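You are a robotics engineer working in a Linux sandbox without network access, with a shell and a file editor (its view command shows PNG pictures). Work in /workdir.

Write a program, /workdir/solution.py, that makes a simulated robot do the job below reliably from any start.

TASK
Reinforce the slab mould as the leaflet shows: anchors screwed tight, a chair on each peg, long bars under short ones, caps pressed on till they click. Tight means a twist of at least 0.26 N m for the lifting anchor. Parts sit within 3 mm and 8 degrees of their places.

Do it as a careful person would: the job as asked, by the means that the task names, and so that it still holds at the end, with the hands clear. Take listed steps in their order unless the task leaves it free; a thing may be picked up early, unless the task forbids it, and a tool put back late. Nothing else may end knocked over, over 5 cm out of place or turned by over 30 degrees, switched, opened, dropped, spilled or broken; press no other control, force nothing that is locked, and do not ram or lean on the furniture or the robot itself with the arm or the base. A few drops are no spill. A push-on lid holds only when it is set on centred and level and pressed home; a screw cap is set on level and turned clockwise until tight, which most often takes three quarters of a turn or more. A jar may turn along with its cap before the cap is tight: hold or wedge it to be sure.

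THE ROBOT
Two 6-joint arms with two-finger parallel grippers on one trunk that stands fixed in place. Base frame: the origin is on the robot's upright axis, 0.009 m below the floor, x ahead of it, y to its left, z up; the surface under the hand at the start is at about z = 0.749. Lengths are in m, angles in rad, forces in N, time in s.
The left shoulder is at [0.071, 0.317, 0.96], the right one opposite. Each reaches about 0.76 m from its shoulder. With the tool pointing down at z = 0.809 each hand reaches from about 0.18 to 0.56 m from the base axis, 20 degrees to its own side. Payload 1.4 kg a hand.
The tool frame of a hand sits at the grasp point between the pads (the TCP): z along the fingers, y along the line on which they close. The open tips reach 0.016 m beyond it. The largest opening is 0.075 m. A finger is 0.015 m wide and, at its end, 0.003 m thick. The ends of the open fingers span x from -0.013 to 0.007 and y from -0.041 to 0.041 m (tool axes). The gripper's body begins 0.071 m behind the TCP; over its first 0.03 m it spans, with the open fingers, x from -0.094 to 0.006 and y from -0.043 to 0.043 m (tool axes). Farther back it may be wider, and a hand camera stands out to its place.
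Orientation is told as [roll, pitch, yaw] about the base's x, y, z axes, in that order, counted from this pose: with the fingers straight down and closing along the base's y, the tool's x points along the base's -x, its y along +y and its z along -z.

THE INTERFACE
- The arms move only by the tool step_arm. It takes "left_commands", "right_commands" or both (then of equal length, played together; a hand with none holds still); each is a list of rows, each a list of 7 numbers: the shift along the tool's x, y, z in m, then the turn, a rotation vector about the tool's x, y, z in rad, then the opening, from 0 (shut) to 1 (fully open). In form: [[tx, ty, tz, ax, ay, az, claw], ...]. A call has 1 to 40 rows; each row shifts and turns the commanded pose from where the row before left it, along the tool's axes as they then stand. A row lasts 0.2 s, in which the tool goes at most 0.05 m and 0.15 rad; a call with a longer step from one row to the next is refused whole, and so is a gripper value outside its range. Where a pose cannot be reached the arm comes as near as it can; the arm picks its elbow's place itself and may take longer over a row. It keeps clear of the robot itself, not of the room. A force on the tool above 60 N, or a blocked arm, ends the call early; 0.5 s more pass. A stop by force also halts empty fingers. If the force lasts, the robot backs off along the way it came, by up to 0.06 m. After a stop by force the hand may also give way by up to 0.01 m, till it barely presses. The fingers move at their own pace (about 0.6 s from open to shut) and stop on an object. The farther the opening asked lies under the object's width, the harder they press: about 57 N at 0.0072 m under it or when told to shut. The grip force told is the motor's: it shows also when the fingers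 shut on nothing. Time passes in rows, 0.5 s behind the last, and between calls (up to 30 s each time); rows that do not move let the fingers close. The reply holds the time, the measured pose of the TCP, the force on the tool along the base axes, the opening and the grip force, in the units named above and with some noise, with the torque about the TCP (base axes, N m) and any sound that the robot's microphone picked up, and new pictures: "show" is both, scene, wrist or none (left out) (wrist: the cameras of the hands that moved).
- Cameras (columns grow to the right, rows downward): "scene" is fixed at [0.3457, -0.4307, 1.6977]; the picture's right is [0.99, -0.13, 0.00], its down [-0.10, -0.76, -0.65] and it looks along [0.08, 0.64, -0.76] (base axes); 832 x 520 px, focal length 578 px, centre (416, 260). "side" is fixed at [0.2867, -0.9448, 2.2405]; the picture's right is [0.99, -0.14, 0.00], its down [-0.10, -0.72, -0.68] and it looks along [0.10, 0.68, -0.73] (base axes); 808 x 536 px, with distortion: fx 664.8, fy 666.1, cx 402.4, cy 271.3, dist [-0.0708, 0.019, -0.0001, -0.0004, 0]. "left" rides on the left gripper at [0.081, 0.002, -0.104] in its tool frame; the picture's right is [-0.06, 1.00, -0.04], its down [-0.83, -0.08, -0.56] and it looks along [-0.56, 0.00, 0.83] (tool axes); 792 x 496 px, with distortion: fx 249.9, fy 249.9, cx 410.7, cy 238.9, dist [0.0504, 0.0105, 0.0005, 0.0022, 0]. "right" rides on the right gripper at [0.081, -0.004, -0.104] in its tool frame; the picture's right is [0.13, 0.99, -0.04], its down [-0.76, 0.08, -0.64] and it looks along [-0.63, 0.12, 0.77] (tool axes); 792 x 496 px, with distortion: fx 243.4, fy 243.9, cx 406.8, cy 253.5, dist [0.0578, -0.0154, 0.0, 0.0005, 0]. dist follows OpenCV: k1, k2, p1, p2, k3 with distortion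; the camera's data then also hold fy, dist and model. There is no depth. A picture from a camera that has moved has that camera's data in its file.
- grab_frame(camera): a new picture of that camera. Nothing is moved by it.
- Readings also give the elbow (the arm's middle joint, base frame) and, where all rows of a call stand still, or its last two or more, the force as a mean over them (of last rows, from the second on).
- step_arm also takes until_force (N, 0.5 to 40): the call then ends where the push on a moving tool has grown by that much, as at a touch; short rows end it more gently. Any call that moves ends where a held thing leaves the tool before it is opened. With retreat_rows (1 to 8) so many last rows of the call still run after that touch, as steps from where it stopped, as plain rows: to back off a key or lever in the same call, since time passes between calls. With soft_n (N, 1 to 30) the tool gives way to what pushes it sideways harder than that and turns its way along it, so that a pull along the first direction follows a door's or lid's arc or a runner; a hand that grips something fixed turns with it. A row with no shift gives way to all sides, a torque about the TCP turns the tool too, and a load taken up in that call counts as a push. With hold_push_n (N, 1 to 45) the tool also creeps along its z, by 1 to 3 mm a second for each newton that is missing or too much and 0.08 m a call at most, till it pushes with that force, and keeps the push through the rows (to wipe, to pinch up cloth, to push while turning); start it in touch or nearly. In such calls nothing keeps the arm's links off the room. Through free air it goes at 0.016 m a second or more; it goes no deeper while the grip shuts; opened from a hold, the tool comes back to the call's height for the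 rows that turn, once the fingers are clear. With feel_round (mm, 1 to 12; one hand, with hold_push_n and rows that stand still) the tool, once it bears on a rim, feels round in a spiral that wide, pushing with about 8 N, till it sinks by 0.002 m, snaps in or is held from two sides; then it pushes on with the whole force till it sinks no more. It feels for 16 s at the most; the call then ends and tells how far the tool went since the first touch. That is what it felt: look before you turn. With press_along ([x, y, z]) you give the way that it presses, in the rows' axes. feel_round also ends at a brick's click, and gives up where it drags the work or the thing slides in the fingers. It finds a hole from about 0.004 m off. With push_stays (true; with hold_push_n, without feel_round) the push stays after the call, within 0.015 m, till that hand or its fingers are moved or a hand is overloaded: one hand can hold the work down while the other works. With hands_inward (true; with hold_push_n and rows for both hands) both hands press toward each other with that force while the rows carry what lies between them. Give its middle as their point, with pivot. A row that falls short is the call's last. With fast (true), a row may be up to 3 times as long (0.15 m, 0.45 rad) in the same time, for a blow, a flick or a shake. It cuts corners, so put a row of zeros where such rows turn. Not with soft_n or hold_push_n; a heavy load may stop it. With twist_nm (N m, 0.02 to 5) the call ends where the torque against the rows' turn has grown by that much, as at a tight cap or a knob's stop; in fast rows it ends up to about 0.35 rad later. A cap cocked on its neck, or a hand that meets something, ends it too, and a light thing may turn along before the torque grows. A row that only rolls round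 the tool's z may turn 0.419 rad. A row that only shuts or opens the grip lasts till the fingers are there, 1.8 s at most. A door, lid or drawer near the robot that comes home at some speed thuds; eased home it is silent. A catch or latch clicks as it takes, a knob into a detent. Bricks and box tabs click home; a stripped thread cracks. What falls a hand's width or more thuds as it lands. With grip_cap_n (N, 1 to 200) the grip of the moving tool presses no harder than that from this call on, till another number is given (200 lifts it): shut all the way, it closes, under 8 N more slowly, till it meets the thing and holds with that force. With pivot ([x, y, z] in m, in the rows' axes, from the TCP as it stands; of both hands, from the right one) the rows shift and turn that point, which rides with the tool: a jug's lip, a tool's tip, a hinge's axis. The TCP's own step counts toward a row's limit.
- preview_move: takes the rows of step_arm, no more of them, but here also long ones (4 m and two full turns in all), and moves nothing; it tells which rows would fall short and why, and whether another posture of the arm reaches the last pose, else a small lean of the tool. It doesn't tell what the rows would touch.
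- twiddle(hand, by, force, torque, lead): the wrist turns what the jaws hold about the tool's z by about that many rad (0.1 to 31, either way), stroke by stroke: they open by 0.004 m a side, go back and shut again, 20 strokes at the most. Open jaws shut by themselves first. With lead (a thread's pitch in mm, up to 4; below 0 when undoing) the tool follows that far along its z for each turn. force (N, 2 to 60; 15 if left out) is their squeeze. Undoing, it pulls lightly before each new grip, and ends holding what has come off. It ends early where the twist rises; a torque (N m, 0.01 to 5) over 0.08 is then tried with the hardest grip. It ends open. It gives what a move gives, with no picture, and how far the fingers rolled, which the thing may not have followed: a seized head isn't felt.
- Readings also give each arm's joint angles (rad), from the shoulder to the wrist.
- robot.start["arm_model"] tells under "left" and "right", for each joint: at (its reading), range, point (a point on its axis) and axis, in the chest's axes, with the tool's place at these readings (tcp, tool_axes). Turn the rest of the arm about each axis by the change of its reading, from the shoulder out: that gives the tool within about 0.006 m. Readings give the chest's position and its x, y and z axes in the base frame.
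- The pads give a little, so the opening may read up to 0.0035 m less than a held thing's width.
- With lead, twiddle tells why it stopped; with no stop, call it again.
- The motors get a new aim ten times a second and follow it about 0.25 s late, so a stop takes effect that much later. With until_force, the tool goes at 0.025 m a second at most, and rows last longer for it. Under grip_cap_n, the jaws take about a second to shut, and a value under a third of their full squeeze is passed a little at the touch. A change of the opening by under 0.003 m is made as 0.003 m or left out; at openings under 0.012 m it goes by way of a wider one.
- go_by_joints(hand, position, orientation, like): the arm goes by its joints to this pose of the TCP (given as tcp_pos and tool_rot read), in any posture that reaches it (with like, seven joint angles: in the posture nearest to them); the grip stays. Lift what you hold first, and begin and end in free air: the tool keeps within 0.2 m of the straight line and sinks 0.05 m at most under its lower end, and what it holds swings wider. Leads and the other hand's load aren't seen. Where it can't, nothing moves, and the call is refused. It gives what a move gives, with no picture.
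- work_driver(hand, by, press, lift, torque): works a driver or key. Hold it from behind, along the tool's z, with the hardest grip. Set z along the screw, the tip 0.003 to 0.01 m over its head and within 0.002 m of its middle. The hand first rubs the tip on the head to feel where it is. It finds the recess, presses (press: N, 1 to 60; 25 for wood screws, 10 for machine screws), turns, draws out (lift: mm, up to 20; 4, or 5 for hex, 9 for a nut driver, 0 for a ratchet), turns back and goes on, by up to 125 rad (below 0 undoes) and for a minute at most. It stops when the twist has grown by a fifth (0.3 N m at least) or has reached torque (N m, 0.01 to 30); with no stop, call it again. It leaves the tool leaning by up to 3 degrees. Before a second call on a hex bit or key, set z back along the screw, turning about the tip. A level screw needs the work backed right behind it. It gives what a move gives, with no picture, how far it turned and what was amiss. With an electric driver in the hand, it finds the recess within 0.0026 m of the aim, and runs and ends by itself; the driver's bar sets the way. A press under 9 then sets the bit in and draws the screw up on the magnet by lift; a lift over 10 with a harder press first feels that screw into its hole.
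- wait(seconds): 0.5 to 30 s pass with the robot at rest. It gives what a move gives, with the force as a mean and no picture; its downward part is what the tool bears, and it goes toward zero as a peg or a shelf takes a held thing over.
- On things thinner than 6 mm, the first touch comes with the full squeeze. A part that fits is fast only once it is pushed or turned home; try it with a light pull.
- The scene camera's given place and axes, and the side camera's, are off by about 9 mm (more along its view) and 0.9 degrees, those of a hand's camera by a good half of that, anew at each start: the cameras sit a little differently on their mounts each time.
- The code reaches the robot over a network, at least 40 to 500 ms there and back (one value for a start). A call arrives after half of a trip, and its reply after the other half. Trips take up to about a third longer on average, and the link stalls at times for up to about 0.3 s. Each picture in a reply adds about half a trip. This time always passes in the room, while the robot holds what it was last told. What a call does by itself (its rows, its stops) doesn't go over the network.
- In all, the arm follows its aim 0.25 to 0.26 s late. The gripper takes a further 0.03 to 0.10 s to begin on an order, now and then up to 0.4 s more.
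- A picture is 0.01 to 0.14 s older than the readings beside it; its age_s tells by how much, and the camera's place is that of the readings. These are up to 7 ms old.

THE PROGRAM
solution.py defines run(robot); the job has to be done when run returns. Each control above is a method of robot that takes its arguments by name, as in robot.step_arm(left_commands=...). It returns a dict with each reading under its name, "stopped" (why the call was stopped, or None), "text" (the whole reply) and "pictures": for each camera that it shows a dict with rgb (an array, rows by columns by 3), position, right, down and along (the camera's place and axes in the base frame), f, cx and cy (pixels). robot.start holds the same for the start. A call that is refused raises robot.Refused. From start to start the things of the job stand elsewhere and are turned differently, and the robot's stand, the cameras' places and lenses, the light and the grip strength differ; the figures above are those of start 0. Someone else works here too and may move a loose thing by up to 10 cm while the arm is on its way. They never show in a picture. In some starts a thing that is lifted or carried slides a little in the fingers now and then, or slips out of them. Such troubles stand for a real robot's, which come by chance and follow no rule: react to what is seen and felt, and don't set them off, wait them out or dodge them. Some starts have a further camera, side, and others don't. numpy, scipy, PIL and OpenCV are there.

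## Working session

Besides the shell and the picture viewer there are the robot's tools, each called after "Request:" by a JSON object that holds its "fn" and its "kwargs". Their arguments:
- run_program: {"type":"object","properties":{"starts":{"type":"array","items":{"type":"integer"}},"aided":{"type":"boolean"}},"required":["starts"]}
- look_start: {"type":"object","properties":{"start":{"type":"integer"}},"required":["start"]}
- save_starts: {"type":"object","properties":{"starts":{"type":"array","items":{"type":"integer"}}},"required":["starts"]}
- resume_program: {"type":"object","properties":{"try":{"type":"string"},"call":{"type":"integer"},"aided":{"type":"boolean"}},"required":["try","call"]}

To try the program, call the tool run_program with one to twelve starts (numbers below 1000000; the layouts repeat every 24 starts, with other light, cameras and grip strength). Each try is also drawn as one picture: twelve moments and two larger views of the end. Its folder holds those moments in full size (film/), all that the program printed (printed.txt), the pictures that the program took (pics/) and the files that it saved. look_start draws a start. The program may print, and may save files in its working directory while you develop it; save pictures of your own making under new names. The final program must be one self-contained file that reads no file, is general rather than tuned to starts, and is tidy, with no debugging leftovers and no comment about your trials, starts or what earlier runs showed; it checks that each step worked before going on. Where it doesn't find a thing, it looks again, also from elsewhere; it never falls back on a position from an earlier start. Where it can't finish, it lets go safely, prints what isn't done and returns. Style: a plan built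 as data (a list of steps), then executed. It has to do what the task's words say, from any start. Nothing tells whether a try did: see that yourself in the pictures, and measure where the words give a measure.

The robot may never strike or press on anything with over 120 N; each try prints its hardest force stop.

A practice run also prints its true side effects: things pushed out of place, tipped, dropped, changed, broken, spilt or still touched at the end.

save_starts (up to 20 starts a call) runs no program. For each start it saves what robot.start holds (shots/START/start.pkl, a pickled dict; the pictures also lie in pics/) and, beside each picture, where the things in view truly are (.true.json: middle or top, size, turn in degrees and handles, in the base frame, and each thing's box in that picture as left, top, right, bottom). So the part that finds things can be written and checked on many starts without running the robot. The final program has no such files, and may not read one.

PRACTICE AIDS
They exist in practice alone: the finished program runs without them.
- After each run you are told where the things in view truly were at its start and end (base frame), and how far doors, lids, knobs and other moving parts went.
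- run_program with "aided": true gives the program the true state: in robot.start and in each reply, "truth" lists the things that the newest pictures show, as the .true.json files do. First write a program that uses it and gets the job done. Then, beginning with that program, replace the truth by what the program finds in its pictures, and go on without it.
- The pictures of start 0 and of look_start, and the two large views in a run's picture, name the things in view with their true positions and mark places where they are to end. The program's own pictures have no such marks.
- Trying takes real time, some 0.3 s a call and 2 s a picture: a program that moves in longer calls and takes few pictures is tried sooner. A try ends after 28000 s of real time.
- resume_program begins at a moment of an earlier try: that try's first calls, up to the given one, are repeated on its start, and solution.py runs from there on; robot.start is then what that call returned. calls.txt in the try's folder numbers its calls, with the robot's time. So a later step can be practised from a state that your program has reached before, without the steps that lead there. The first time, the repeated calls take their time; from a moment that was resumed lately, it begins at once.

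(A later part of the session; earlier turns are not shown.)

```bash
cd /workdir && ls && wc -l src/* && cat build.sh && ls cal | wc -l && cat dev/rp.py
```

```text
__pycache__
build.sh
cal
dev
last.sh
n.sh
old
pics
runs
shots
solution.py
src
start0
v
   119 src/s1_geometry.py
   203 src/s2_arms.py
   147 src/s3_view.py
   206 src/s4_calibration.py
   192 src/s5_things.py
   229 src/s6_finding.py
   141 src/s7_moving.py
   155 src/s8a_planning.py
   316 src/s8b_hands.py
   203 src/s9_job.py
    55 src/z_debug.py
  1966 total
#!/bin/bash
# build.sh [final] | [resume RUN CALL [UNTIL]] | [until N] | [extra files]
cd /workdir; cat src/s[0-9]*.py > dev/sol.py
if [ "$1" = final ]; then grep -v "# DEBUG" dev/sol.py > solution.py
else cat dev/sol.py src/z_debug.py > solution.py
  if [ "$1" = resume ]; then printf "_G.update(resume='/workdir/runs/%s/state_%04d.pkl', until=%s)\n" $2 $3 ${4:-99} >> solution.py
  elif [ "$1" = until ]; then echo "_G['until']=$2" >> solution.py
  elif [ -n "$1" ]; then cat $@ >> solution.py; fi
fi
printf "\ndef note(*a): pass\ndef show(*a): pass\n" >> dev/sol.py; python3 -m py_compile solution.py
23
import sys,pickle,time,os,glob
import sol
from sol import *
np.set_printoptions(precision=4,suppress=True,linewidth=170)
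def log(run):
    f=open(f'/workdir/runs/{run}/log.pkl','rb')
    while 1:
        try: n,k,r=pickle.load(f)
        except Exception: return
        yield n,k,r
def dec(r): return dict(r,pictures={c:dict(v,rgb=cv2.imdecode(v['rgb'],1)) for c,v in r['pictures'].items()})
class End(BaseException): pass
class Replay:
    class Refused(Exception): pass
    def __init__(s,run): s.it=log(run); s.start=dec(next(s.it)[2]); s.n=0
    def __getattr__(s,name):
        def call(**k):
            try: n,k0,r=next(s.it)
            except StopIteration: raise End()
            s.n+=1; assert n==name,(s.n,n,name)
            if isinstance(r,str): raise s.Refused(r)
            return dec(r)
        return call
def save(im,name='a'): cv2.imwrite(f'/workdir/v/{name}.png',np.clip(im,0,255).astype(np.uint8)[...,::-1] if im.ndim==3 else np.clip(im,0,255).astype(np.uint8))
def mont(T,cols):
    T=[np.dstack([t]*3) if t.ndim==2 else t for t in T]; H=max(t.shape[0] for t in T);W=max(t.shape[1] for t in T); M=np.zeros((H*((len(T)+cols-1)//cols),W*cols,3),np.float32)
    for i,t in enumerate(T): M[i//cols*H:i//cols*H+t.shape[0],i%cols*W:i%cols*W+t.shape[1]]=t
    return M
def tile(view,things,S=300,mask=None,gamma=.7,pad=1.25):
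    pts=np.vstack([view.outline(t.pieces,view.clear if mask is None else mask)[0] for t in things]); 
    uv=view.project(np.vstack(things[0].pieces)); uv=np.clip(uv,0,[792,496]); c=(uv.max(0)+uv.min(0))/2; k=S/((uv.max(0)-uv.min(0)).max()*pad+6)
    im=cv2.warpAffine(view.rgb,np.array([[k,0,S/2-k*c[0]],[0,k,S/2-k*c[1]]]),(S,S),flags=cv2.INTER_CUBIC); im=(255*(im/255.)**gamma).astype(np.uint8)
    for u in view.project(pts): cv2.circle(im,tuple(np.round(((u-c)*k+S/2)*16).astype(int).tolist()),8 if k>2 else 1,(0,255,255),-1,8,4)
    return im
def photo(sights,cells,normal=UP,power=2):
    tot=0;w=1e-9
    for v,m in sights:
        px=v.project(cells); t=v.eye-cells; s=sample(m,px,False)*(0.3*np.maximum(t@normal,0)/(t**2).sum(-1))**power; tot=tot+v.colour(px)*s[...,None]; w=w+s
    return tot/w[...,None]
def ruled(im,n):
    im=im.copy(); h,w=im.shape[:2]; im[h//2%n::n,::4]=255,0,0; im[::4,w//2%n::n]=255,0,0; im[h//2]=im[:,w//2]=0,0,255; return im
def cal(n): return pickle.load(open(sorted(glob.glob(f'/workdir/runs/0[2-9]*start{n}/cal.pkl'))[-1],'rb'))
Arm.drift=np.eye(4)
def bench_of(n):
    rig,b,views,truth=cal(n); fm,fl=sol.find_mould,sol.find_leaflet; sol.find_mould=lambda *a: replace(b.mould,kind=MOULD); sol.find_leaflet=lambda *a: b.leaflet
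    b=Bench(views,np.array([[0,0,.75]])); sol.find_mould,sol.find_leaflet=fm,fl; return rig,b,views,truth
ALL=[CAP]*6+[CHAIR]*6+[ANCHOR]*2+[LONG_BAR]*2+[SHORT_BAR]*3
def scene(n):
    rig,b,views,truth=bench_of(n); K={k.name:k for k in ALL}
    b.parts=[Thing(K[k],p,b.size) for k,p in pickle.load(open(glob.glob(f'/workdir/runs/*start{n}/parts.pkl')[0],'rb'))]
    return rig,b,views,truth
def goals(b):
    P=lambda p,z:b.mould.pose@shift(*(np.array(p)+[0,0,z])*b.size)
    return [(ANCHOR,P(s,28.2)) for s in STUDS]+[(CHAIR,P(s,23.4)) for s in PEGS]+[(LONG_BAR,P([x,0,0],25.4)@turn(2,PI/2)@turn(1,PI/2)) for x in (60,-60)]+[(SHORT_BAR,P([0,y,0],35.4)@turn(1,PI/2)) for y in (-110,0,110)]+[(CAP,P(s,51.4)) for s in PEGS]
```

```bash
cd /workdir && cat src/s1* src/s2*
```

```text
"""Reinforce the slab mould: anchors, chairs, long bars, short bars, caps.

The hand cameras survey the bench and calibrate the arms. The job is then laid out as a list
of steps. Each step plans its grasps and regrasps, seats one part and checks the result.
Lengths are in metres, angles in radians, and poses are 4 x 4 matrices.
"""
import itertools
from dataclasses import dataclass, field, replace
from functools import cached_property

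import cv2
import numpy as np
from numpy.linalg import inv, norm
from scipy.linalg import block_diag
from scipy.spatial import ConvexHull
from scipy.spatial.transform import Rotation

PI = np.pi
MM = 0.001
UP = np.array([0.0, 0.0, 1.0])


class Trouble(Exception):
    """An action did not have the effect that it should have had."""


class Lost(Trouble):
    """A part is not where it was thought to be."""

    def __init__(self, part):
        super().__init__(f"the {part.kind.name} is not where it was")
        self.part = part


# ---------------------------------------------------------------------------- geometry

def turn(axis, angle):
    """Rotations about coordinate axis 0, 1 or 2."""
    out = np.tile(np.eye(4), np.shape(angle) + (1, 1))
    i, j = (axis + 1) % 3, (axis + 2) % 3
    out[..., i, i] = out[..., j, j] = np.cos(angle)
    out[..., j, i] = np.sin(angle)
    out[..., i, j] = -out[..., j, i]
    return out


def shift(x=0.0, y=0.0, z=0.0):
    """Translations."""
    offset = np.stack(np.broadcast_arrays(x, y, z), -1)
    out = np.tile(np.eye(4), offset.shape[:-1] + (1, 1))
    out[..., :3, 3] = offset
    return out


def frame(position, axes):
    out = shift(*position)
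    out[:3, :3] = axes
    return out


def nudged(pose, step):
    """The pose shifted by step[:3] and turned about its own origin by step[3:]."""
    spin = cv2.Rodrigues(np.array(step[3:], float))[0]
    return frame(pose[:3, 3] + step[:3], spin @ pose[:3, :3])


def difference(poses, targets):
    """The steps that nudge poses onto targets."""
    spins = Rotation.from_matrix(targets[..., :3, :3] @ np.swapaxes(poses[..., :3, :3], -1, -2))
    return np.concatenate([(targets - poses)[..., :3, 3], spins.as_rotvec()], -1)


def apply(pose, points):
    """Points moved by one pose, or a list of points moved by each of several poses."""
    if pose.ndim == 2:
        return np.asarray(points) @ pose[:3, :3].T + pose[:3, 3]
    return points @ np.swapaxes(pose[..., :3, :3], -1, -2) + pose[..., None, :3, 3]


def unit(vectors):
    return vectors / np.maximum(norm(vectors, axis=-1, keepdims=True), 1e-12)


def wrap(angle, period=2 * PI):
    return (angle + period / 2) % period - period / 2


def heading(vector):
    return np.arctan2(vector[..., 1], vector[..., 0])


def grid(*axes):
    """All combinations of the values given, one to a row."""
    return np.stack(np.meshgrid(*axes, indexing="ij"), -1).reshape(-1, len(axes))


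def slopes(function, x):
    """Jacobian of a function by forward differences."""
    beside = np.stack([function(x + step) for step in 1e-5 * np.eye(len(x))], -1)
    return (beside - function(x)[..., None]) / 1e-5


def fit_plane(points, tolerance, accept):
    """Point, normal and members of the best-filled plane whose normal is acceptable."""
    if len(points) < 12:
        return None
    a, b, c = points[np.random.default_rng(0).integers(len(points), size=(3, 600))]
    normals = unit(np.cross(b - a, c - a))
    members = np.abs(points @ normals.T - (a * normals).sum(1)) < tolerance
    members = members[:, np.argmax(members.sum(0) * accept(normals))]
    for _ in range(5):
        if members.sum() < 12:
            return None
        centre = points[members].mean(0)
        normal = np.linalg.svd(points[members] - centre, full_matrices=False)[2][2]
        members = np.abs((points - centre) @ normal) < tolerance
    return centre, normal * np.sign(normal[2]), members


# ---------------------------------------------------------------------------- arms

SHOULDERS = {"left": shift(0.06, 0.3, 0.96), "right": shift(0.06, -0.3, 0.96)}
SHOULDER_OUT, UPPER_ARM, FOREARM, WRIST_LINK = 0.02, 0.264, 0.25224, 0.074
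STRAIGHT = 0.24017
WRIST_TO_TCP = np.array([0.044, 0.0, 0.1664])
WRIST_TO_WEIGHT = 0.066
JOINT_LOW = np.array([-2.0, -1.536, 0.29, -1.536, -1.536, -2.059])
JOINT_HIGH = np.array([2.0, 2.059, 3.054, 1.536, 1.536, 2.059])
STIFFNESS = np.array([80.0, 80.0, 80.0, 10.0, 10.0, 10.0])
BACKLASH = np.array([2.5, 0.7, 0.3, 0.3, 1.0, 0.9]) * 1e-3
FRICTION = np.array([4.5, 12.5, 7.5, 7.5, 5.0, 5.5]) * 1e-3
BIAS_LIMIT = np.array([10, 25, 20, 40, 35, 25]) * 1e-3
SAG = np.array([0.0, 0.017, 0.02, 0.085, 0.135, 0.0])
GREATEST_SKEW, SKEW_DAMPING = 0.145, 0.008
FULL_GAP = 0.075


def forward(joints):
    """Tool poses in the shoulder's frame."""
    q = np.moveaxis(np.asarray(joints, float), -1, 0)
    return (turn(2, q[0]) @ shift(SHOULDER_OUT) @ turn(1, q[1]) @ shift(z=UPPER_ARM)
            @ turn(1, q[2] - STRAIGHT) @ shift(z=FOREARM) @ turn(1, q[3] + STRAIGHT - PI / 2) @ shift(WRIST_LINK)
            @ turn(2, q[4]) @ turn(0, q[5]) @ turn(1, PI / 2) @ shift(*WRIST_TO_TCP))


def polar(poses):
    """Tool poses in the shoulder's frame as swing, slope of the arm, cosine of its bend, pitch, sway and roll."""
    axes = poses[..., :3, :3]
    wrist = poses[..., :3, 3] - axes @ WRIST_TO_TCP
    swing = heading(wrist)
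    m = turn(2, -swing)[..., :3, :3] @ axes @ turn(1, -PI / 2)[:3, :3]
    pitch = np.arctan2(-m[..., 2, 0], m[..., 0, 0])
    out = norm(wrist[..., :2], axis=-1) - SHOULDER_OUT - WRIST_LINK * np.cos(pitch)
    up = wrist[..., 2] + WRIST_LINK * np.sin(pitch)
    cosine = (out ** 2 + up ** 2 - UPPER_ARM ** 2 - FOREARM ** 2) / (2 * UPPER_ARM * FOREARM)
    return np.stack([swing, np.arctan2(out, up), cosine, pitch, np.arcsin(np.clip(m[..., 1, 0], -1, 1)),
                     np.arctan2(-m[..., 1, 2], m[..., 1, 1])], -1)


def unfolded(places, bend):
    """Joint angles from polar coordinates and the bend of the elbow."""
    swing, slope, _, pitch, sway, roll = np.moveaxis(places, -1, 0)
    lift = slope - np.arctan2(FOREARM * np.sin(bend), UPPER_ARM + FOREARM * np.cos(bend))
    return np.stack([swing, lift, STRAIGHT + bend, pitch - lift - STRAIGHT - bend + PI / 2, sway, roll], -1)


def inverse(poses):
    """Joint angles for tool poses in the shoulder's frame; NaN where out of reach."""
    places = polar(poses)
    return unfolded(places, np.arccos(np.where(np.abs(places[..., 2]) <= 1, places[..., 2], np.nan)))


def levers(joints):
    """The levers on which the hand's weight bends the second to the fifth joint."""
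    _, lift, elbow, wrist, sway, _ = np.moveaxis(joints, -1, 0)
    pitch = lift + elbow + wrist - PI / 2
    hand = (WRIST_LINK + WRIST_TO_WEIGHT * np.cos(sway)) * np.cos(pitch)
    fore = hand + FOREARM * np.sin(lift + elbow - STRAIGHT)
    return np.stack([0 * lift, fore + UPPER_ARM * np.sin(lift), fore, hand,
                     -WRIST_TO_WEIGHT * np.sin(sway) * np.sin(pitch), 0 * lift], -1)


def joint_room(joints):
    """How far the joints stay from their limits; negative where they can't be taken."""
    room = np.minimum(joints - JOINT_LOW, JOINT_HIGH - joints).min(-1)
    return np.nan_to_num(room, nan=-1.0)


def jacobian(joints, point):
    """How a frame that rides with the tool moves with each joint."""
    poses = forward(joints + np.eye(7, 6) * 1e-5) @ point
    return difference(poses[6], poses[:6]).T * 1e5


def camera_pose(picture):
    axes = np.stack([picture[key] for key in ("right", "down", "along")], 1)
    return frame(picture["position"], Rotation.from_matrix(axes).as_matrix())


class Arm:
    """One arm: its readings, its commanded pose and its calibration."""

    def __init__(self, name, reply):
        self.name = name
        self.base, self.drift = SHOULDERS[name], np.eye(4)
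        self.offsets, self.skew, self.sag = np.zeros(6), np.eye(4), SAG
        self.links = self.bracket = None
        self.read(reply)
        self.command = self.motors
        self.opening = self.gap
        self.bias = np.zeros(6)
        self.balance = np.ones(3, np.float32)
        self.held = self.hold = self.lens = None
        self.mount = self.bracket = inv(self.base @ forward(self.motors)) @ camera_pose(reply["pictures"][name])

    def read(self, reply):
        position, orientation, self.force, self.torque, self.gap = (
            np.array(reply[f"{self.name}_{key}"], float)[()]
            for key in ("tcp_pos", "tool_rot", "wrist_force", "wrist_torque", "finger_gap"))
        axes = Rotation.from_euler("xyz", orientation).as_matrix() * [-1, 1, -1]
        if self.bracket is not None and self.name in (reply.get("pictures") or ()):
            axes = (camera_pose(reply["pictures"][self.name]) @ inv(self.bracket))[:3, :3]
        self.angles = list(reply[f"{self.name}_joint angles"])
        self.motors = self.joints_as_read(frame(position, axes))
        last = self.motors if self.links is None else self.links
        self.links = np.clip(last, self.motors - BACKLASH, self.motors + BACKLASH)

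    def joints_as_read(self, pose):
        """The pose is read more finely than the angles, but says little of a straight arm."""
        joints = inverse(inv(SHOULDERS[self.name]) @ pose)
        if joints[2] > 0.33:
            return joints
        swing, lift, _, elbow, pitch = self.angles[:5]
        return np.r_[joints[0], lift, elbow, pitch, joints[4:]]

    @property
    def tool(self):
        return self.pose_at(self.links)

    def bent(self, joints):
        """The true joint angles at some readings.

        They differ by offsets, by sag, and by a skew of the whole arm, which a nearly straight elbow follows in part.
        """
        joints = joints + self.offsets + self.sag * levers(joints + self.offsets)
        tools, bend = forward(joints), joints[..., 2] - STRAIGHT
        places = polar(tools)
        step = polar(self.skew @ tools) - places
        step[..., 2] *= -np.sin(bend) / (np.sin(bend) ** 2 + SKEW_DAMPING)
        step /= np.maximum(np.abs(step).max(-1, keepdims=True) / GREATEST_SKEW, 1)
        return unfolded(places + step, bend + step[..., 2])

    def pose_at(self, joints):
        return self.drift @ self.base @ forward(self.bent(joints))

    def joints_for(self, poses, rounds=7):
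        """The readings at which the tool is truly at some poses."""
        wanted = inverse(inv(self.drift @ self.base) @ poses)
        joints, fair = wanted - self.offsets, joint_room(wanted) > -0.25
        for _ in range(rounds):
            joints[fair] += wanted[fair] - self.bent(joints[fair])
            joints[..., 2] = np.maximum(joints[..., 2], JOINT_LOW[2])
        return joints

    def rows_along(self, path, pace):
        """Rows that take the commanded pose through a list of joint angles."""
        rows, claw = [], float(np.clip(self.opening / FULL_GAP, 0, 1))
        for joints in path:
            probe = forward(np.linspace(self.command, joints, 9))
            steps = np.array([difference(a, b) for a, b in zip(probe, probe[1:])]) * 8
            count = max(norm(steps[:, :3], axis=1).max() / 0.042, norm(steps[:, 3:], axis=1).max() / 0.135)
            poses = forward(np.linspace(self.command, joints, int(count / pace) + 2))
            rows += [[*difference(np.eye(4), step).tolist(), claw] for step in inv(poses[:-1]) @ poses[1:]]
            self.command = np.array(joints, float)
        return rows


class Rig:
    """The link to the robot."""

    def __init__(self, robot):
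        self.robot = robot
        self.arms = [Arm(name, robot.start) for name in SHOULDERS]
        self.heard = ""

    @property
    def carrier(self):
        return next((arm for arm in self.arms if arm.held), None)

    def read(self, reply):
        self.heard += "".join(line for line in reply["text"].splitlines() if line.startswith("heard"))
        for arm in self.arms:
            arm.read(reply)

    def play(self, paths, pace=1.0, rest=0, look=False, **options):
        """Play a joint path for each arm given. Returns why it stopped early, and the views."""
        rows = {arm: arm.rows_along(path, pace) for arm, path in paths.items()}
        count = max(map(len, rows.values())) + rest + 2 * look
        for own in rows.values():
            own += [[0.0] * 6 + own[-1][6:]] * (count - len(own))
        for first in range(0, count, 40):
            commands = {f"{arm.name}_commands": own[first:first + 40] for arm, own in rows.items()}
            show = "wrist" if look and first + 40 >= count else "none"
            reply = self.robot.step_arm(**commands, show=show, **options)
            self.read(reply)
            if reply["stopped"] or "commanded pose" in reply["text"] or "out of reach" in reply["text"]:
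                for arm in self.arms:
                    self.command(arm, arm.motors)
                return reply["stopped"] or "it fell short", []
        return None, [View(arm, reply["pictures"][arm.name]) for arm in paths if look]

    def command(self, arm, joints):
        """Give an arm its commanded pose anew, since the small errors of the rows add up."""
        arm.command, pose = joints, SHOULDERS[arm.name] @ forward(joints)
        orientation = Rotation.from_matrix(pose[:3, :3] * [-1, 1, -1]).as_euler("xyz")
        try:
            self.read(self.robot.go_by_joints(hand=arm.name, position=pose[:3, 3].tolist(),
                                              orientation=orientation.tolist(), like=arm.angles))
        except self.robot.Refused:
            pass
```

```bash
cd /workdir && cat src/s3* src/s4*
```

```text
# ---------------------------------------------------------------------------- pictures

TRUNK = grid([-0.2, 0.16], [-0.43, 0.43], [0.8, 0.86])
HAND_BODY = grid([-94, 6], [-43, 43], [-101, -71]) * MM
FINGER = np.vstack([grid([-8, 6.7], [0, 3], [16]), grid([-92, 8.6], [0, 25.5], [-59, -71])]) * MM
FINGER_AS_SEEN = [np.vstack([grid([-6, 6.7], [0, 2.6], [16]), grid([-26, 7.4], [0, 6.5], [-10])]) * MM,
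                  np.vstack([grid([-26, 7.4], [0, 6.5], [-10]) * MM, FINGER[4:]])]


def both_fingers(points, gap):
    return [(points + [0, gap / 2, 0]) * [1, side, 1] for side in (-1, 1)]


def sample(image, pixels, smooth=True):
    """Values of an image at any array of pixel places; zero outside of it."""
    flat = pixels.reshape(-1, 2).astype(np.float32)
    padded = np.pad(flat, ((0, 512 - len(flat) % 512), (0, 0))).reshape(-1, 512, 2)
    values = cv2.remap(image, padded, None, cv2.INTER_LINEAR if smooth else cv2.INTER_NEAREST)
    return values.reshape(-1, *image.shape[2:])[:len(flat)].reshape(pixels.shape[:-1] + image.shape[2:])


def blur(image, sigma):
    return cv2.GaussianBlur(np.asarray(image, np.float32), (0, 0), sigma)


def grow(image, radius):
    size = 2 * int(round(radius)) + 1
    return cv2.dilate(image, cv2.getStructuringElement(cv2.MORPH_ELLIPSE, (size, size)))


def tint(colour, a, b):
    """Balance of two colour channels, which light and shade leave much the same."""
    return (colour[..., a] - colour[..., b]) / (colour[..., a] + colour[..., b] + 12)


class View:
    """An undistorted picture from a hand's camera, with the posture in which it was taken."""

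    def __init__(self, arm, picture):
        self.arm, self.joints, self.gap = arm, arm.links, arm.gap
        self.focus, self.centre = picture["f"], np.array([picture["cx"], picture["cy"]]) - 0.5
        lens, ideal = (np.array([[self.focus, 0, self.centre[0]], [0, fy, self.centre[1]], [0, 0, 1]])
                       for fy in (picture.get("fy", self.focus), self.focus))
        rgb = np.ascontiguousarray(picture["rgb"], np.uint8)
        maps = cv2.initUndistortRectifyMap(lens, np.array(picture.get("dist", np.zeros(5)), float), None, ideal,
                                           rgb.shape[1::-1], cv2.CV_32FC1)
        self.rgb = cv2.remap(rgb, *maps, cv2.INTER_CUBIC, borderMode=cv2.BORDER_REPLICATE)
        self.border = 1 - cv2.remap(np.ones(rgb.shape[:2], np.uint8), *maps, cv2.INTER_NEAREST)
        self.place(np.zeros(6))

    def place(self, slack):
        """Set the camera's pose: where the joints put it, nudged by some slack."""
        self.slack = slack
        self.pose = nudged(self.arm.pose_at(self.joints) @ self.arm.mount, slack)
        self.tool = self.pose @ inv(self.arm.mount)
        self.eye = self.pose[:3, 3]
        self.__dict__.pop("clear", None)

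    def project(self, points, pose=None):
        local = apply(inv(self.pose if pose is None else pose), points)
        depth = local[..., 2:]
        return np.where(depth > 0.005, local[..., :2] / np.maximum(depth, 0.005), 50) * self.focus + self.centre

    def colour(self, pixels):
        return sample(self.rgb, pixels) * self.arm.balance

    def rim(self, piece):
        """The corners of a convex piece that lie on its outline, in order."""
        depth = (piece - self.eye) @ self.pose[:3, 2] - 0.01
        ahead = depth > 0
        if not ahead.any():
            return piece[:1]
        share = (depth[ahead, None] / (depth[ahead, None] - depth[~ahead]))[..., None]
        cuts = piece[ahead, None] * (1 - share) + piece[~ahead] * share
        piece = np.vstack([piece[ahead], cuts.reshape(-1, 3)])
        return piece[cv2.convexHull(self.project(piece).astype(np.float32), returnPoints=False).ravel()]

    def cover(self, pieces):
        """Mask of the pixels that some convex pieces fill."""
        mask = np.zeros(self.rgb.shape[:2], np.uint8)
        for piece in pieces:
            cv2.fillConvexPoly(mask, np.round(self.project(self.rim(piece)) * 16).astype(np.int32), 1, shift=4)
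        return mask

    @cached_property
    def hand(self):
        """Mask of the pixels that the hand fills or that lie beyond the picture."""
        pieces = [HAND_BODY * [1, 1.25, 1] + [0.004, 0, 0.004], HAND_BODY - [0, 0, 0.03]]
        pieces += [finger for piece in FINGER_AS_SEEN for finger in both_fingers(piece, self.gap)]
        return self.cover([apply(self.tool, piece) for piece in pieces]) | self.border

    @cached_property
    def clear(self):
        """Mask of the pixels that neither the hand nor the trunk hides."""
        return 1 - (grow(self.hand, 3) | grow(self.cover([TRUNK]), 6))

    def outline(self, pieces, mask):
        """Points along the joint outline of convex pieces, within a mask, with their outward normals."""
        points, normals, rims = [], [], [self.rim(piece) for piece in pieces]
        for rim in rims:
            sides = np.roll(rim, -1, 0) - rim
            ends = np.cumsum(norm(sides, axis=1))
            along = np.arange(0, ends[-1], 1.5 * norm(rim - self.eye, axis=1).mean() / self.focus)
            side = np.searchsorted(ends, along, "right")
            points.append(rim[side] + sides[side] - unit(sides[side]) * (ends[side] - along)[:, None])
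            normals.append(unit(self.project(rim + sides) - self.project(rim))[side, ::-1] * [1, -1])
        points, normals = np.vstack(points), np.vstack(normals)
        beside = self.project(points) + np.multiply.outer([-1.5, 1.4, 2.5], normals)
        free = sample(mask, beside, False).all(0) & ~sample(self.cover(rims), beside[1:], False).any(0)
        return points[free], normals[free]

    def corners(self, rays, count):
        """SIFT features of the picture redrawn along the given world rays."""
        pixels = self.project(self.eye + rays)
        image = sample(self.rgb.astype(np.float32) @ np.float32([0.15, 0.3, 0.55]), pixels).astype(np.uint8)
        mask = 1 - grow(1 - sample(self.clear, pixels, smooth=False), 9)
        points, codes = cv2.SIFT_create(count, contrastThreshold=0.008).detectAndCompute(image, mask)
        if len(points) < 5:
            return np.zeros((5, 3)), np.zeros((5, 128), np.float32)
        found = sample(rays.astype(np.float32), np.array([point.pt for point in points]) - 0.25)
        return unit(found) @ self.pose[:3, :3], np.sqrt(codes / codes.sum(1, keepdims=True))

    @cached_property
    def features(self):
        """Features as seen straight down and as seen all round: camera rays and their codes."""
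        v, u = np.mgrid[-500:500, -500:500] / 300
        below = np.stack([u, -v, -np.ones_like(u)], -1)
        v, u = np.mgrid[-100:300, -940:940] / 300
        around = np.stack([np.cos(u), -np.sin(u), -v], -1)
        return [self.corners(below, 2200), self.corners(around, 1200)]


def edge_offsets(profiles, offsets, strength):
    """Where each profile rises most steeply, and by how much it rises there."""
    rise = strength(np.gradient(cv2.GaussianBlur(profiles.astype(np.float32), (25, 1), 2.5), axis=1) * 10)
    peaks = (rise >= np.roll(rise, 1, 1)) & (rise >= np.roll(rise, -1, 1))
    merit = rise * peaks * (1 - 0.5 * (offsets / offsets[-9]) ** 2)
    best = merit[:, 8:-8].argmax(1) + 8
    return offsets[best], (rise * peaks)[np.arange(len(best)), best]


def across(pixels, normals, span):
    """Offsets and pixel places along each normal, four to a pixel."""
    offsets = np.arange(-4 * round(span) - 8, 4 * round(span) + 9) / 4
    return offsets, pixels[:, None] + normals[:, None] * offsets[:, None]


# ---------------------------------------------------------------------------- calibration

SURVEY = np.array([(0.0, 0.0, 1.7, 1.44, 0.0, 0.0), (0.75, 0.5, 1.1, 1.35, 0.0, 0.3),
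                   (0.7, 0.95, 0.45, 1.45, 0.0, -0.6), (0.5, 0.8, 0.7, 1.3, 0.25, -1.6),
                   (0.9, 0.05, 1.7, 1.35, -0.2, 1.5), (0.1, 0.5, 1.1, 1.35, 0.0, 1.7),
                   (-0.1, 0.35, 1.6, 1.4, 0.1, -1.0), (-0.75, 0.5, 1.1, 1.35, 0.0, -0.3),
                   (-0.7, 0.95, 0.45, 1.45, 0.0, 0.6), (-0.5, 0.8, 0.7, 1.3, -0.25, 1.6),
                   (-0.9, 0.05, 1.7, 1.35, 0.2, -1.5)])
WORKING_AREA = inverse(shift([0.35, 0.22, 0.42, 0.3, 0.3], [0, 0, 0, -0.2, 0.2], -0.08) @ turn(1, PI))
READING_SPREAD = np.array([1, 3, 3, 4, 4]) * 1e-3
OFFSET_SPREAD = np.array([10, 12, 12, 50, 50, 60]) * 1e-3
SKEW_SPREAD = np.array([12, 6, 5, 15, 25, 20]) * 1e-3
MOUNT_SPREAD = np.array([5, 5, 5, 15, 15, 15]) * 1e-3
SAG_SPREAD = np.array([1, 5, 15, 30, 50, 1]) * 1e-3
SLACK_SPREAD = np.array([0.4, 0.4, 0.4, 1.2, 1.2, 1.2]) * 1e-3


def finger_edges(gap):
    """Curves along the fingers that the camera sees against the background, with their sides."""
    z = np.arange(14.0, -57, -1)
    thick = np.interp(-z, [-15, -10, -5, 0, 5, 10, 20, 30, 40, 50, 57],
                      [2.62, 3.51, 4.31, 5.08, 5.93, 6.52, 10.05, 14.08, 17.96, 21.77, 23.53])
    outer = np.c_[np.interp(-z, [-16, 60], [6.7, 8.6]), thick, z]
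    z = np.arange(13.0, -20, -1)
    back = np.interp(-z, [-14, -8, 0, 10, 20], [-7.4, -13.0, -19.5, -25.7, -32.3])
    inner = np.c_[back, np.full_like(z, 0.13), z]
    tip = grid([6.5], np.linspace(0.5, 1.5, 4), [16])
    return [(curve, side * sense) for line, sense in ((outer, 1), (inner, -1), (tip, 1))
            for curve, side in zip(both_fingers(line * MM, gap), (-1, 1))]


def fit_mount(arm, views):
    """Place the camera on the hand by the open fingers' outline, and balance its colours by their grey.

    Returns the camera's pose in the tool's frame, and how firmly that is known.
    """
    lens, curves = views[0], finger_edges(FULL_GAP)
    points = np.vstack([curve for curve, _ in curves])
    faces = np.vstack(both_fingers(grid([8], np.arange(8, 16), np.arange(-68, -52)) * MM, FULL_GAP))
    step = np.zeros(6)
    for span in (30, 25, 20, 14, 10, 7, 5, 4, 3, 3, 3):
        mount = nudged(arm.mount, step)
        grey = np.mean([np.median(sample(view.rgb, lens.project(faces, mount)), 0) + 1.0 for view in views], 0)
        arm.balance = (grey.mean() / grey).astype(np.float32)
        warmth = np.sort([view.rgb @ (arm.balance * np.float32([1, 0, -1])) for view in views], 0)
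        warmth = warmth[len(views) // 3:].mean(0)
        normals = np.vstack([side * unit(np.gradient(lens.project(curve, mount), axis=0))[:, ::-1] * [1, -1]
                             for curve, side in curves])
        offsets, pixels = across(lens.project(points, mount), normals, span)
        profiles = sample(warmth, pixels)
        miss, rise = edge_offsets(profiles, offsets, lambda r: r * (np.roll(profiles, 8, 1) < 14))
        slope = slopes(lambda x: (lens.project(points, nudged(arm.mount, x)) * normals).sum(1), step)
        weights = (rise > 8) / (1 + (4 * miss / span) ** 2) / (0.5 + span / 10) ** 2
        weight = slope.T @ (slope * weights[:, None]) + np.diag(MOUNT_SPREAD ** -2)
        step = step + np.linalg.solve(weight, slope.T @ (weights * miss) - step / MOUNT_SPREAD ** 2)
    return nudged(arm.mount, step), inv(inv(weight) + np.diag((0.3 * SLACK_SPREAD) ** 2))


def cross_matrix(vectors):
    return np.cross(np.eye(3), vectors[..., None, :])


class Calibration:
    """Fits both arms to features that their cameras see from many postures."""

    def __init__(self, arms, views):
        self.arms, self.views, self.links = arms, [], {}
        self.mounts = [fit_mount(arm, [view for view in views if view.arm is arm]) for arm in arms]
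        self.errors = np.zeros(48)
        self.assume(self.errors)
        for view in views:
            view.place(view.slack)
            view.arm.lens = view
            self.add(view)

    def root(self, feature):
        while self.links.setdefault(feature, feature) != feature:
            feature = self.links[feature]
        return feature

    def add(self, view):
        for number, other in enumerate(self.views):
            if norm(view.eye - other.eye) > 0.6:
                continue
            pairs, rays = [], []
            for sort, ((a, a_codes), (b, b_codes)) in enumerate(zip(view.features, other.features)):
                likeness, rows = a_codes @ b_codes.T, np.arange(len(a))
                match = likeness.argmax(1)
                best = likeness[rows, match]
                mutual = best >= likeness.max(0)[match]
                likeness[rows, match] = 0
                for k in rows[mutual & (1 - best < 0.58 * (1 - likeness.max(1)))]:
                    pairs.append(((len(self.views), sort, k), (number, sort, match[k])))
                    rays.append((a[k, :2] / a[k, 2], b[match[k], :2] / b[match[k], 2]))
            if len(pairs) < 18:
                continue
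            a, b = np.swapaxes(rays, 0, 1).copy()
            agreed = cv2.findEssentialMat(a, b, np.eye(3), cv2.RANSAC, 0.999, 0.004)[1]
            if agreed is not None and agreed.sum() >= 12:
                for first, second in itertools.compress(pairs, agreed.ravel()):
                    self.links[self.root(first)] = self.root(second)
        self.views.append(view)

    def sightings(self):
        """Rough points, and for each sighting of one: the view, the point and the camera's ray."""
        tracks, points, seen = {}, [], []
        for feature in list(self.links):
            tracks.setdefault(self.root(feature), []).append(feature)
        for track in tracks.values():
            numbers = [feature[0] for feature in track]
            if len(track) < 3 or len(set(numbers)) < len(track):
                continue
            rays = np.array([self.views[n].features[sort][0][k] for n, sort, k in track])
            poses = np.array([self.views[n].pose for n in numbers])
            world = np.einsum("nij,nj->ni", poses[:, :3, :3], rays)
            flat = np.eye(3) - world[:, :, None] * world[:, None]
            point = np.linalg.solve(flat.sum(0) + 1e-9 * np.eye(3), np.einsum("nij,nj->i", flat, poses[:, :3, 3]))
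            towards = point - poses[:, :3, 3]
            if (unit(towards) * world).sum(1).min() > 0.98 and 0.07 < norm(towards, axis=1).min() < 1.6:
                seen += [(n, len(points), ray) for n, ray in zip(numbers, rays)]
                points.append(point)
        if len(points) < 40:
            raise Trouble("the cameras show too little to find the bench by")
        return (np.array(points), *map(np.array, zip(*seen)))

    def assume(self, errors):
        """Give the arms some offsets, skew, mount and sag.

        Returns how far their readings are then off in the working area, where that is known to be little.
        """
        misses = []
        for arm, (mount, _), (offsets, skew, step, sag) in zip(self.arms, self.mounts, errors.reshape(2, 4, 6)):
            arm.offsets, arm.skew, arm.mount, arm.sag = offsets, nudged(np.eye(4), skew), nudged(mount, step), SAG + sag
            misses.append((forward(arm.bent(WORKING_AREA)) - forward(WORKING_AREA))[:, :3, 3].T / READING_SPREAD)
        return np.ravel(misses)

    def camera_steps(self, errors):
        """How far each camera would have to move if the arms had some errors."""
        self.assume(errors)
        joints = np.array([view.joints for view in self.views])
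        cameras = {arm: arm.pose_at(joints) @ arm.mount for arm in self.arms}
        return difference(np.array([view.pose for view in self.views]),
                          np.array([cameras[view.arm][n] for n, view in enumerate(self.views)])).ravel()

    def prior(self):
        """How firmly each unknown is held to zero. A view that is far off is held less firmly."""
        blocks = []
        for _, weight in self.mounts:
            blocks += [np.diag(np.r_[OFFSET_SPREAD, SKEW_SPREAD] ** -2), weight, np.diag(SAG_SPREAD ** -2)]
        for view in self.views:
            blocks.append(np.diag(SLACK_SPREAD ** -2) * min(1, 6 / (1 + norm(view.slack / SLACK_SPREAD) ** 2)))
        return block_diag(*blocks)

    def solve(self):
        """Bundle adjustment. Returns the points that came out well."""
        points, cameras, owners, rays = self.sightings()
        count = len(self.views)
        for tolerance in np.maximum(0.08 * 0.7 ** np.arange(22), 0.002):
            poses = np.array([view.pose for view in self.views])[cameras]
            towards = points[owners] - poses[:, :3, 3]
            expected, seen = unit(towards), np.einsum("nij,nj->ni", poses[:, :3, :3], rays)
            miss = expected - seen
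            weights = (500 / np.sqrt(1 + (miss ** 2).sum(1) / tolerance ** 2))[:, None, None]
            by_point = weights * (np.eye(3) - expected[:, :, None] * expected[:, None])
            by_point /= norm(towards, axis=1)[:, None, None]
            rows = np.concatenate([-by_point, weights * cross_matrix(seen), by_point, -weights * miss[..., None]], 2)
            products = np.swapaxes(rows, 1, 2) @ rows
            of_camera, of_point = np.zeros((count, 6, 10)), np.zeros((len(points), 3, 10))
            np.add.at(of_camera, cameras, products[:, :6])
            np.add.at(of_point, owners, products[:, 6:9])
            coupling = np.zeros((len(points), 3, count, 6))
            coupling[owners, :, cameras] = products[:, 6:9, :6]
            spread = inv(of_point[..., 6:9] + 100 * np.eye(3))
            follow = (spread @ coupling.reshape(len(points), 3, -1)).reshape(-1, 6 * count)
            reduced = -coupling.reshape(-1, 6 * count).T @ follow
            reduced.reshape(count, 6, count, 6)[range(count), :, range(count)] += of_camera[..., :6]
            pull = of_camera[..., 9].ravel() - follow.T @ of_point[..., 9].ravel()
            slope, prior = np.hstack([slopes(self.camera_steps, self.errors), np.eye(6 * count)]), self.prior()
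            by_errors = np.pad(slopes(self.assume, self.errors), ((0, 0), (0, 6 * count)))
            state = np.concatenate([self.errors] + [view.slack for view in self.views])
            step = np.linalg.solve(slope.T @ reduced @ slope + by_errors.T @ by_errors + prior,
                                   slope.T @ pull - by_errors.T @ self.assume(self.errors) - prior @ state)
            points = points + (spread @ of_point[..., 9:])[..., 0] - (follow @ (slope @ step)).reshape(-1, 3)
            self.errors = self.errors + step[:48]
            self.assume(self.errors)
            for view, own in zip(self.views, step[48:].reshape(-1, 6)):
                view.place(view.slack + own)
        self.stats = (len(points), np.median(norm(miss, axis=1)), np.bincount(cameras[norm(miss, axis=1) < 0.004], minlength=count))  # DEBUG
        agreed = np.bincount(owners, norm(miss, axis=1) < 0.004) >= 3
        return self.level(points[agreed & (np.trace(spread, axis1=1, axis2=2) < 0.004 ** 2)])

    def level(self, points):
        """Turn the whole frame so that the bench top is level."""
        low = points[(np.abs(points[:, 2] - 0.75) < 0.05) & (norm(points[:, :2] - [0.45, 0], axis=1) < 0.8)]
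        plane = fit_plane(low, 0.002, lambda normals: np.abs(normals[:, 2]) > 0.995)
        if plane is None:
            raise Trouble("the bench top was not found")
        centre = np.mean([arm.pose_at(WORKING_AREA[0])[:3, 3] for arm in self.arms], 0)
        change = nudged(shift(*centre), np.r_[0, 0, 0, np.cross(plane[1], UP)]) @ shift(*-centre)
        for arm in self.arms:
            arm.base = change @ arm.base
        for view in self.views:
            view.place(view.slack)
        return apply(change, points)
```

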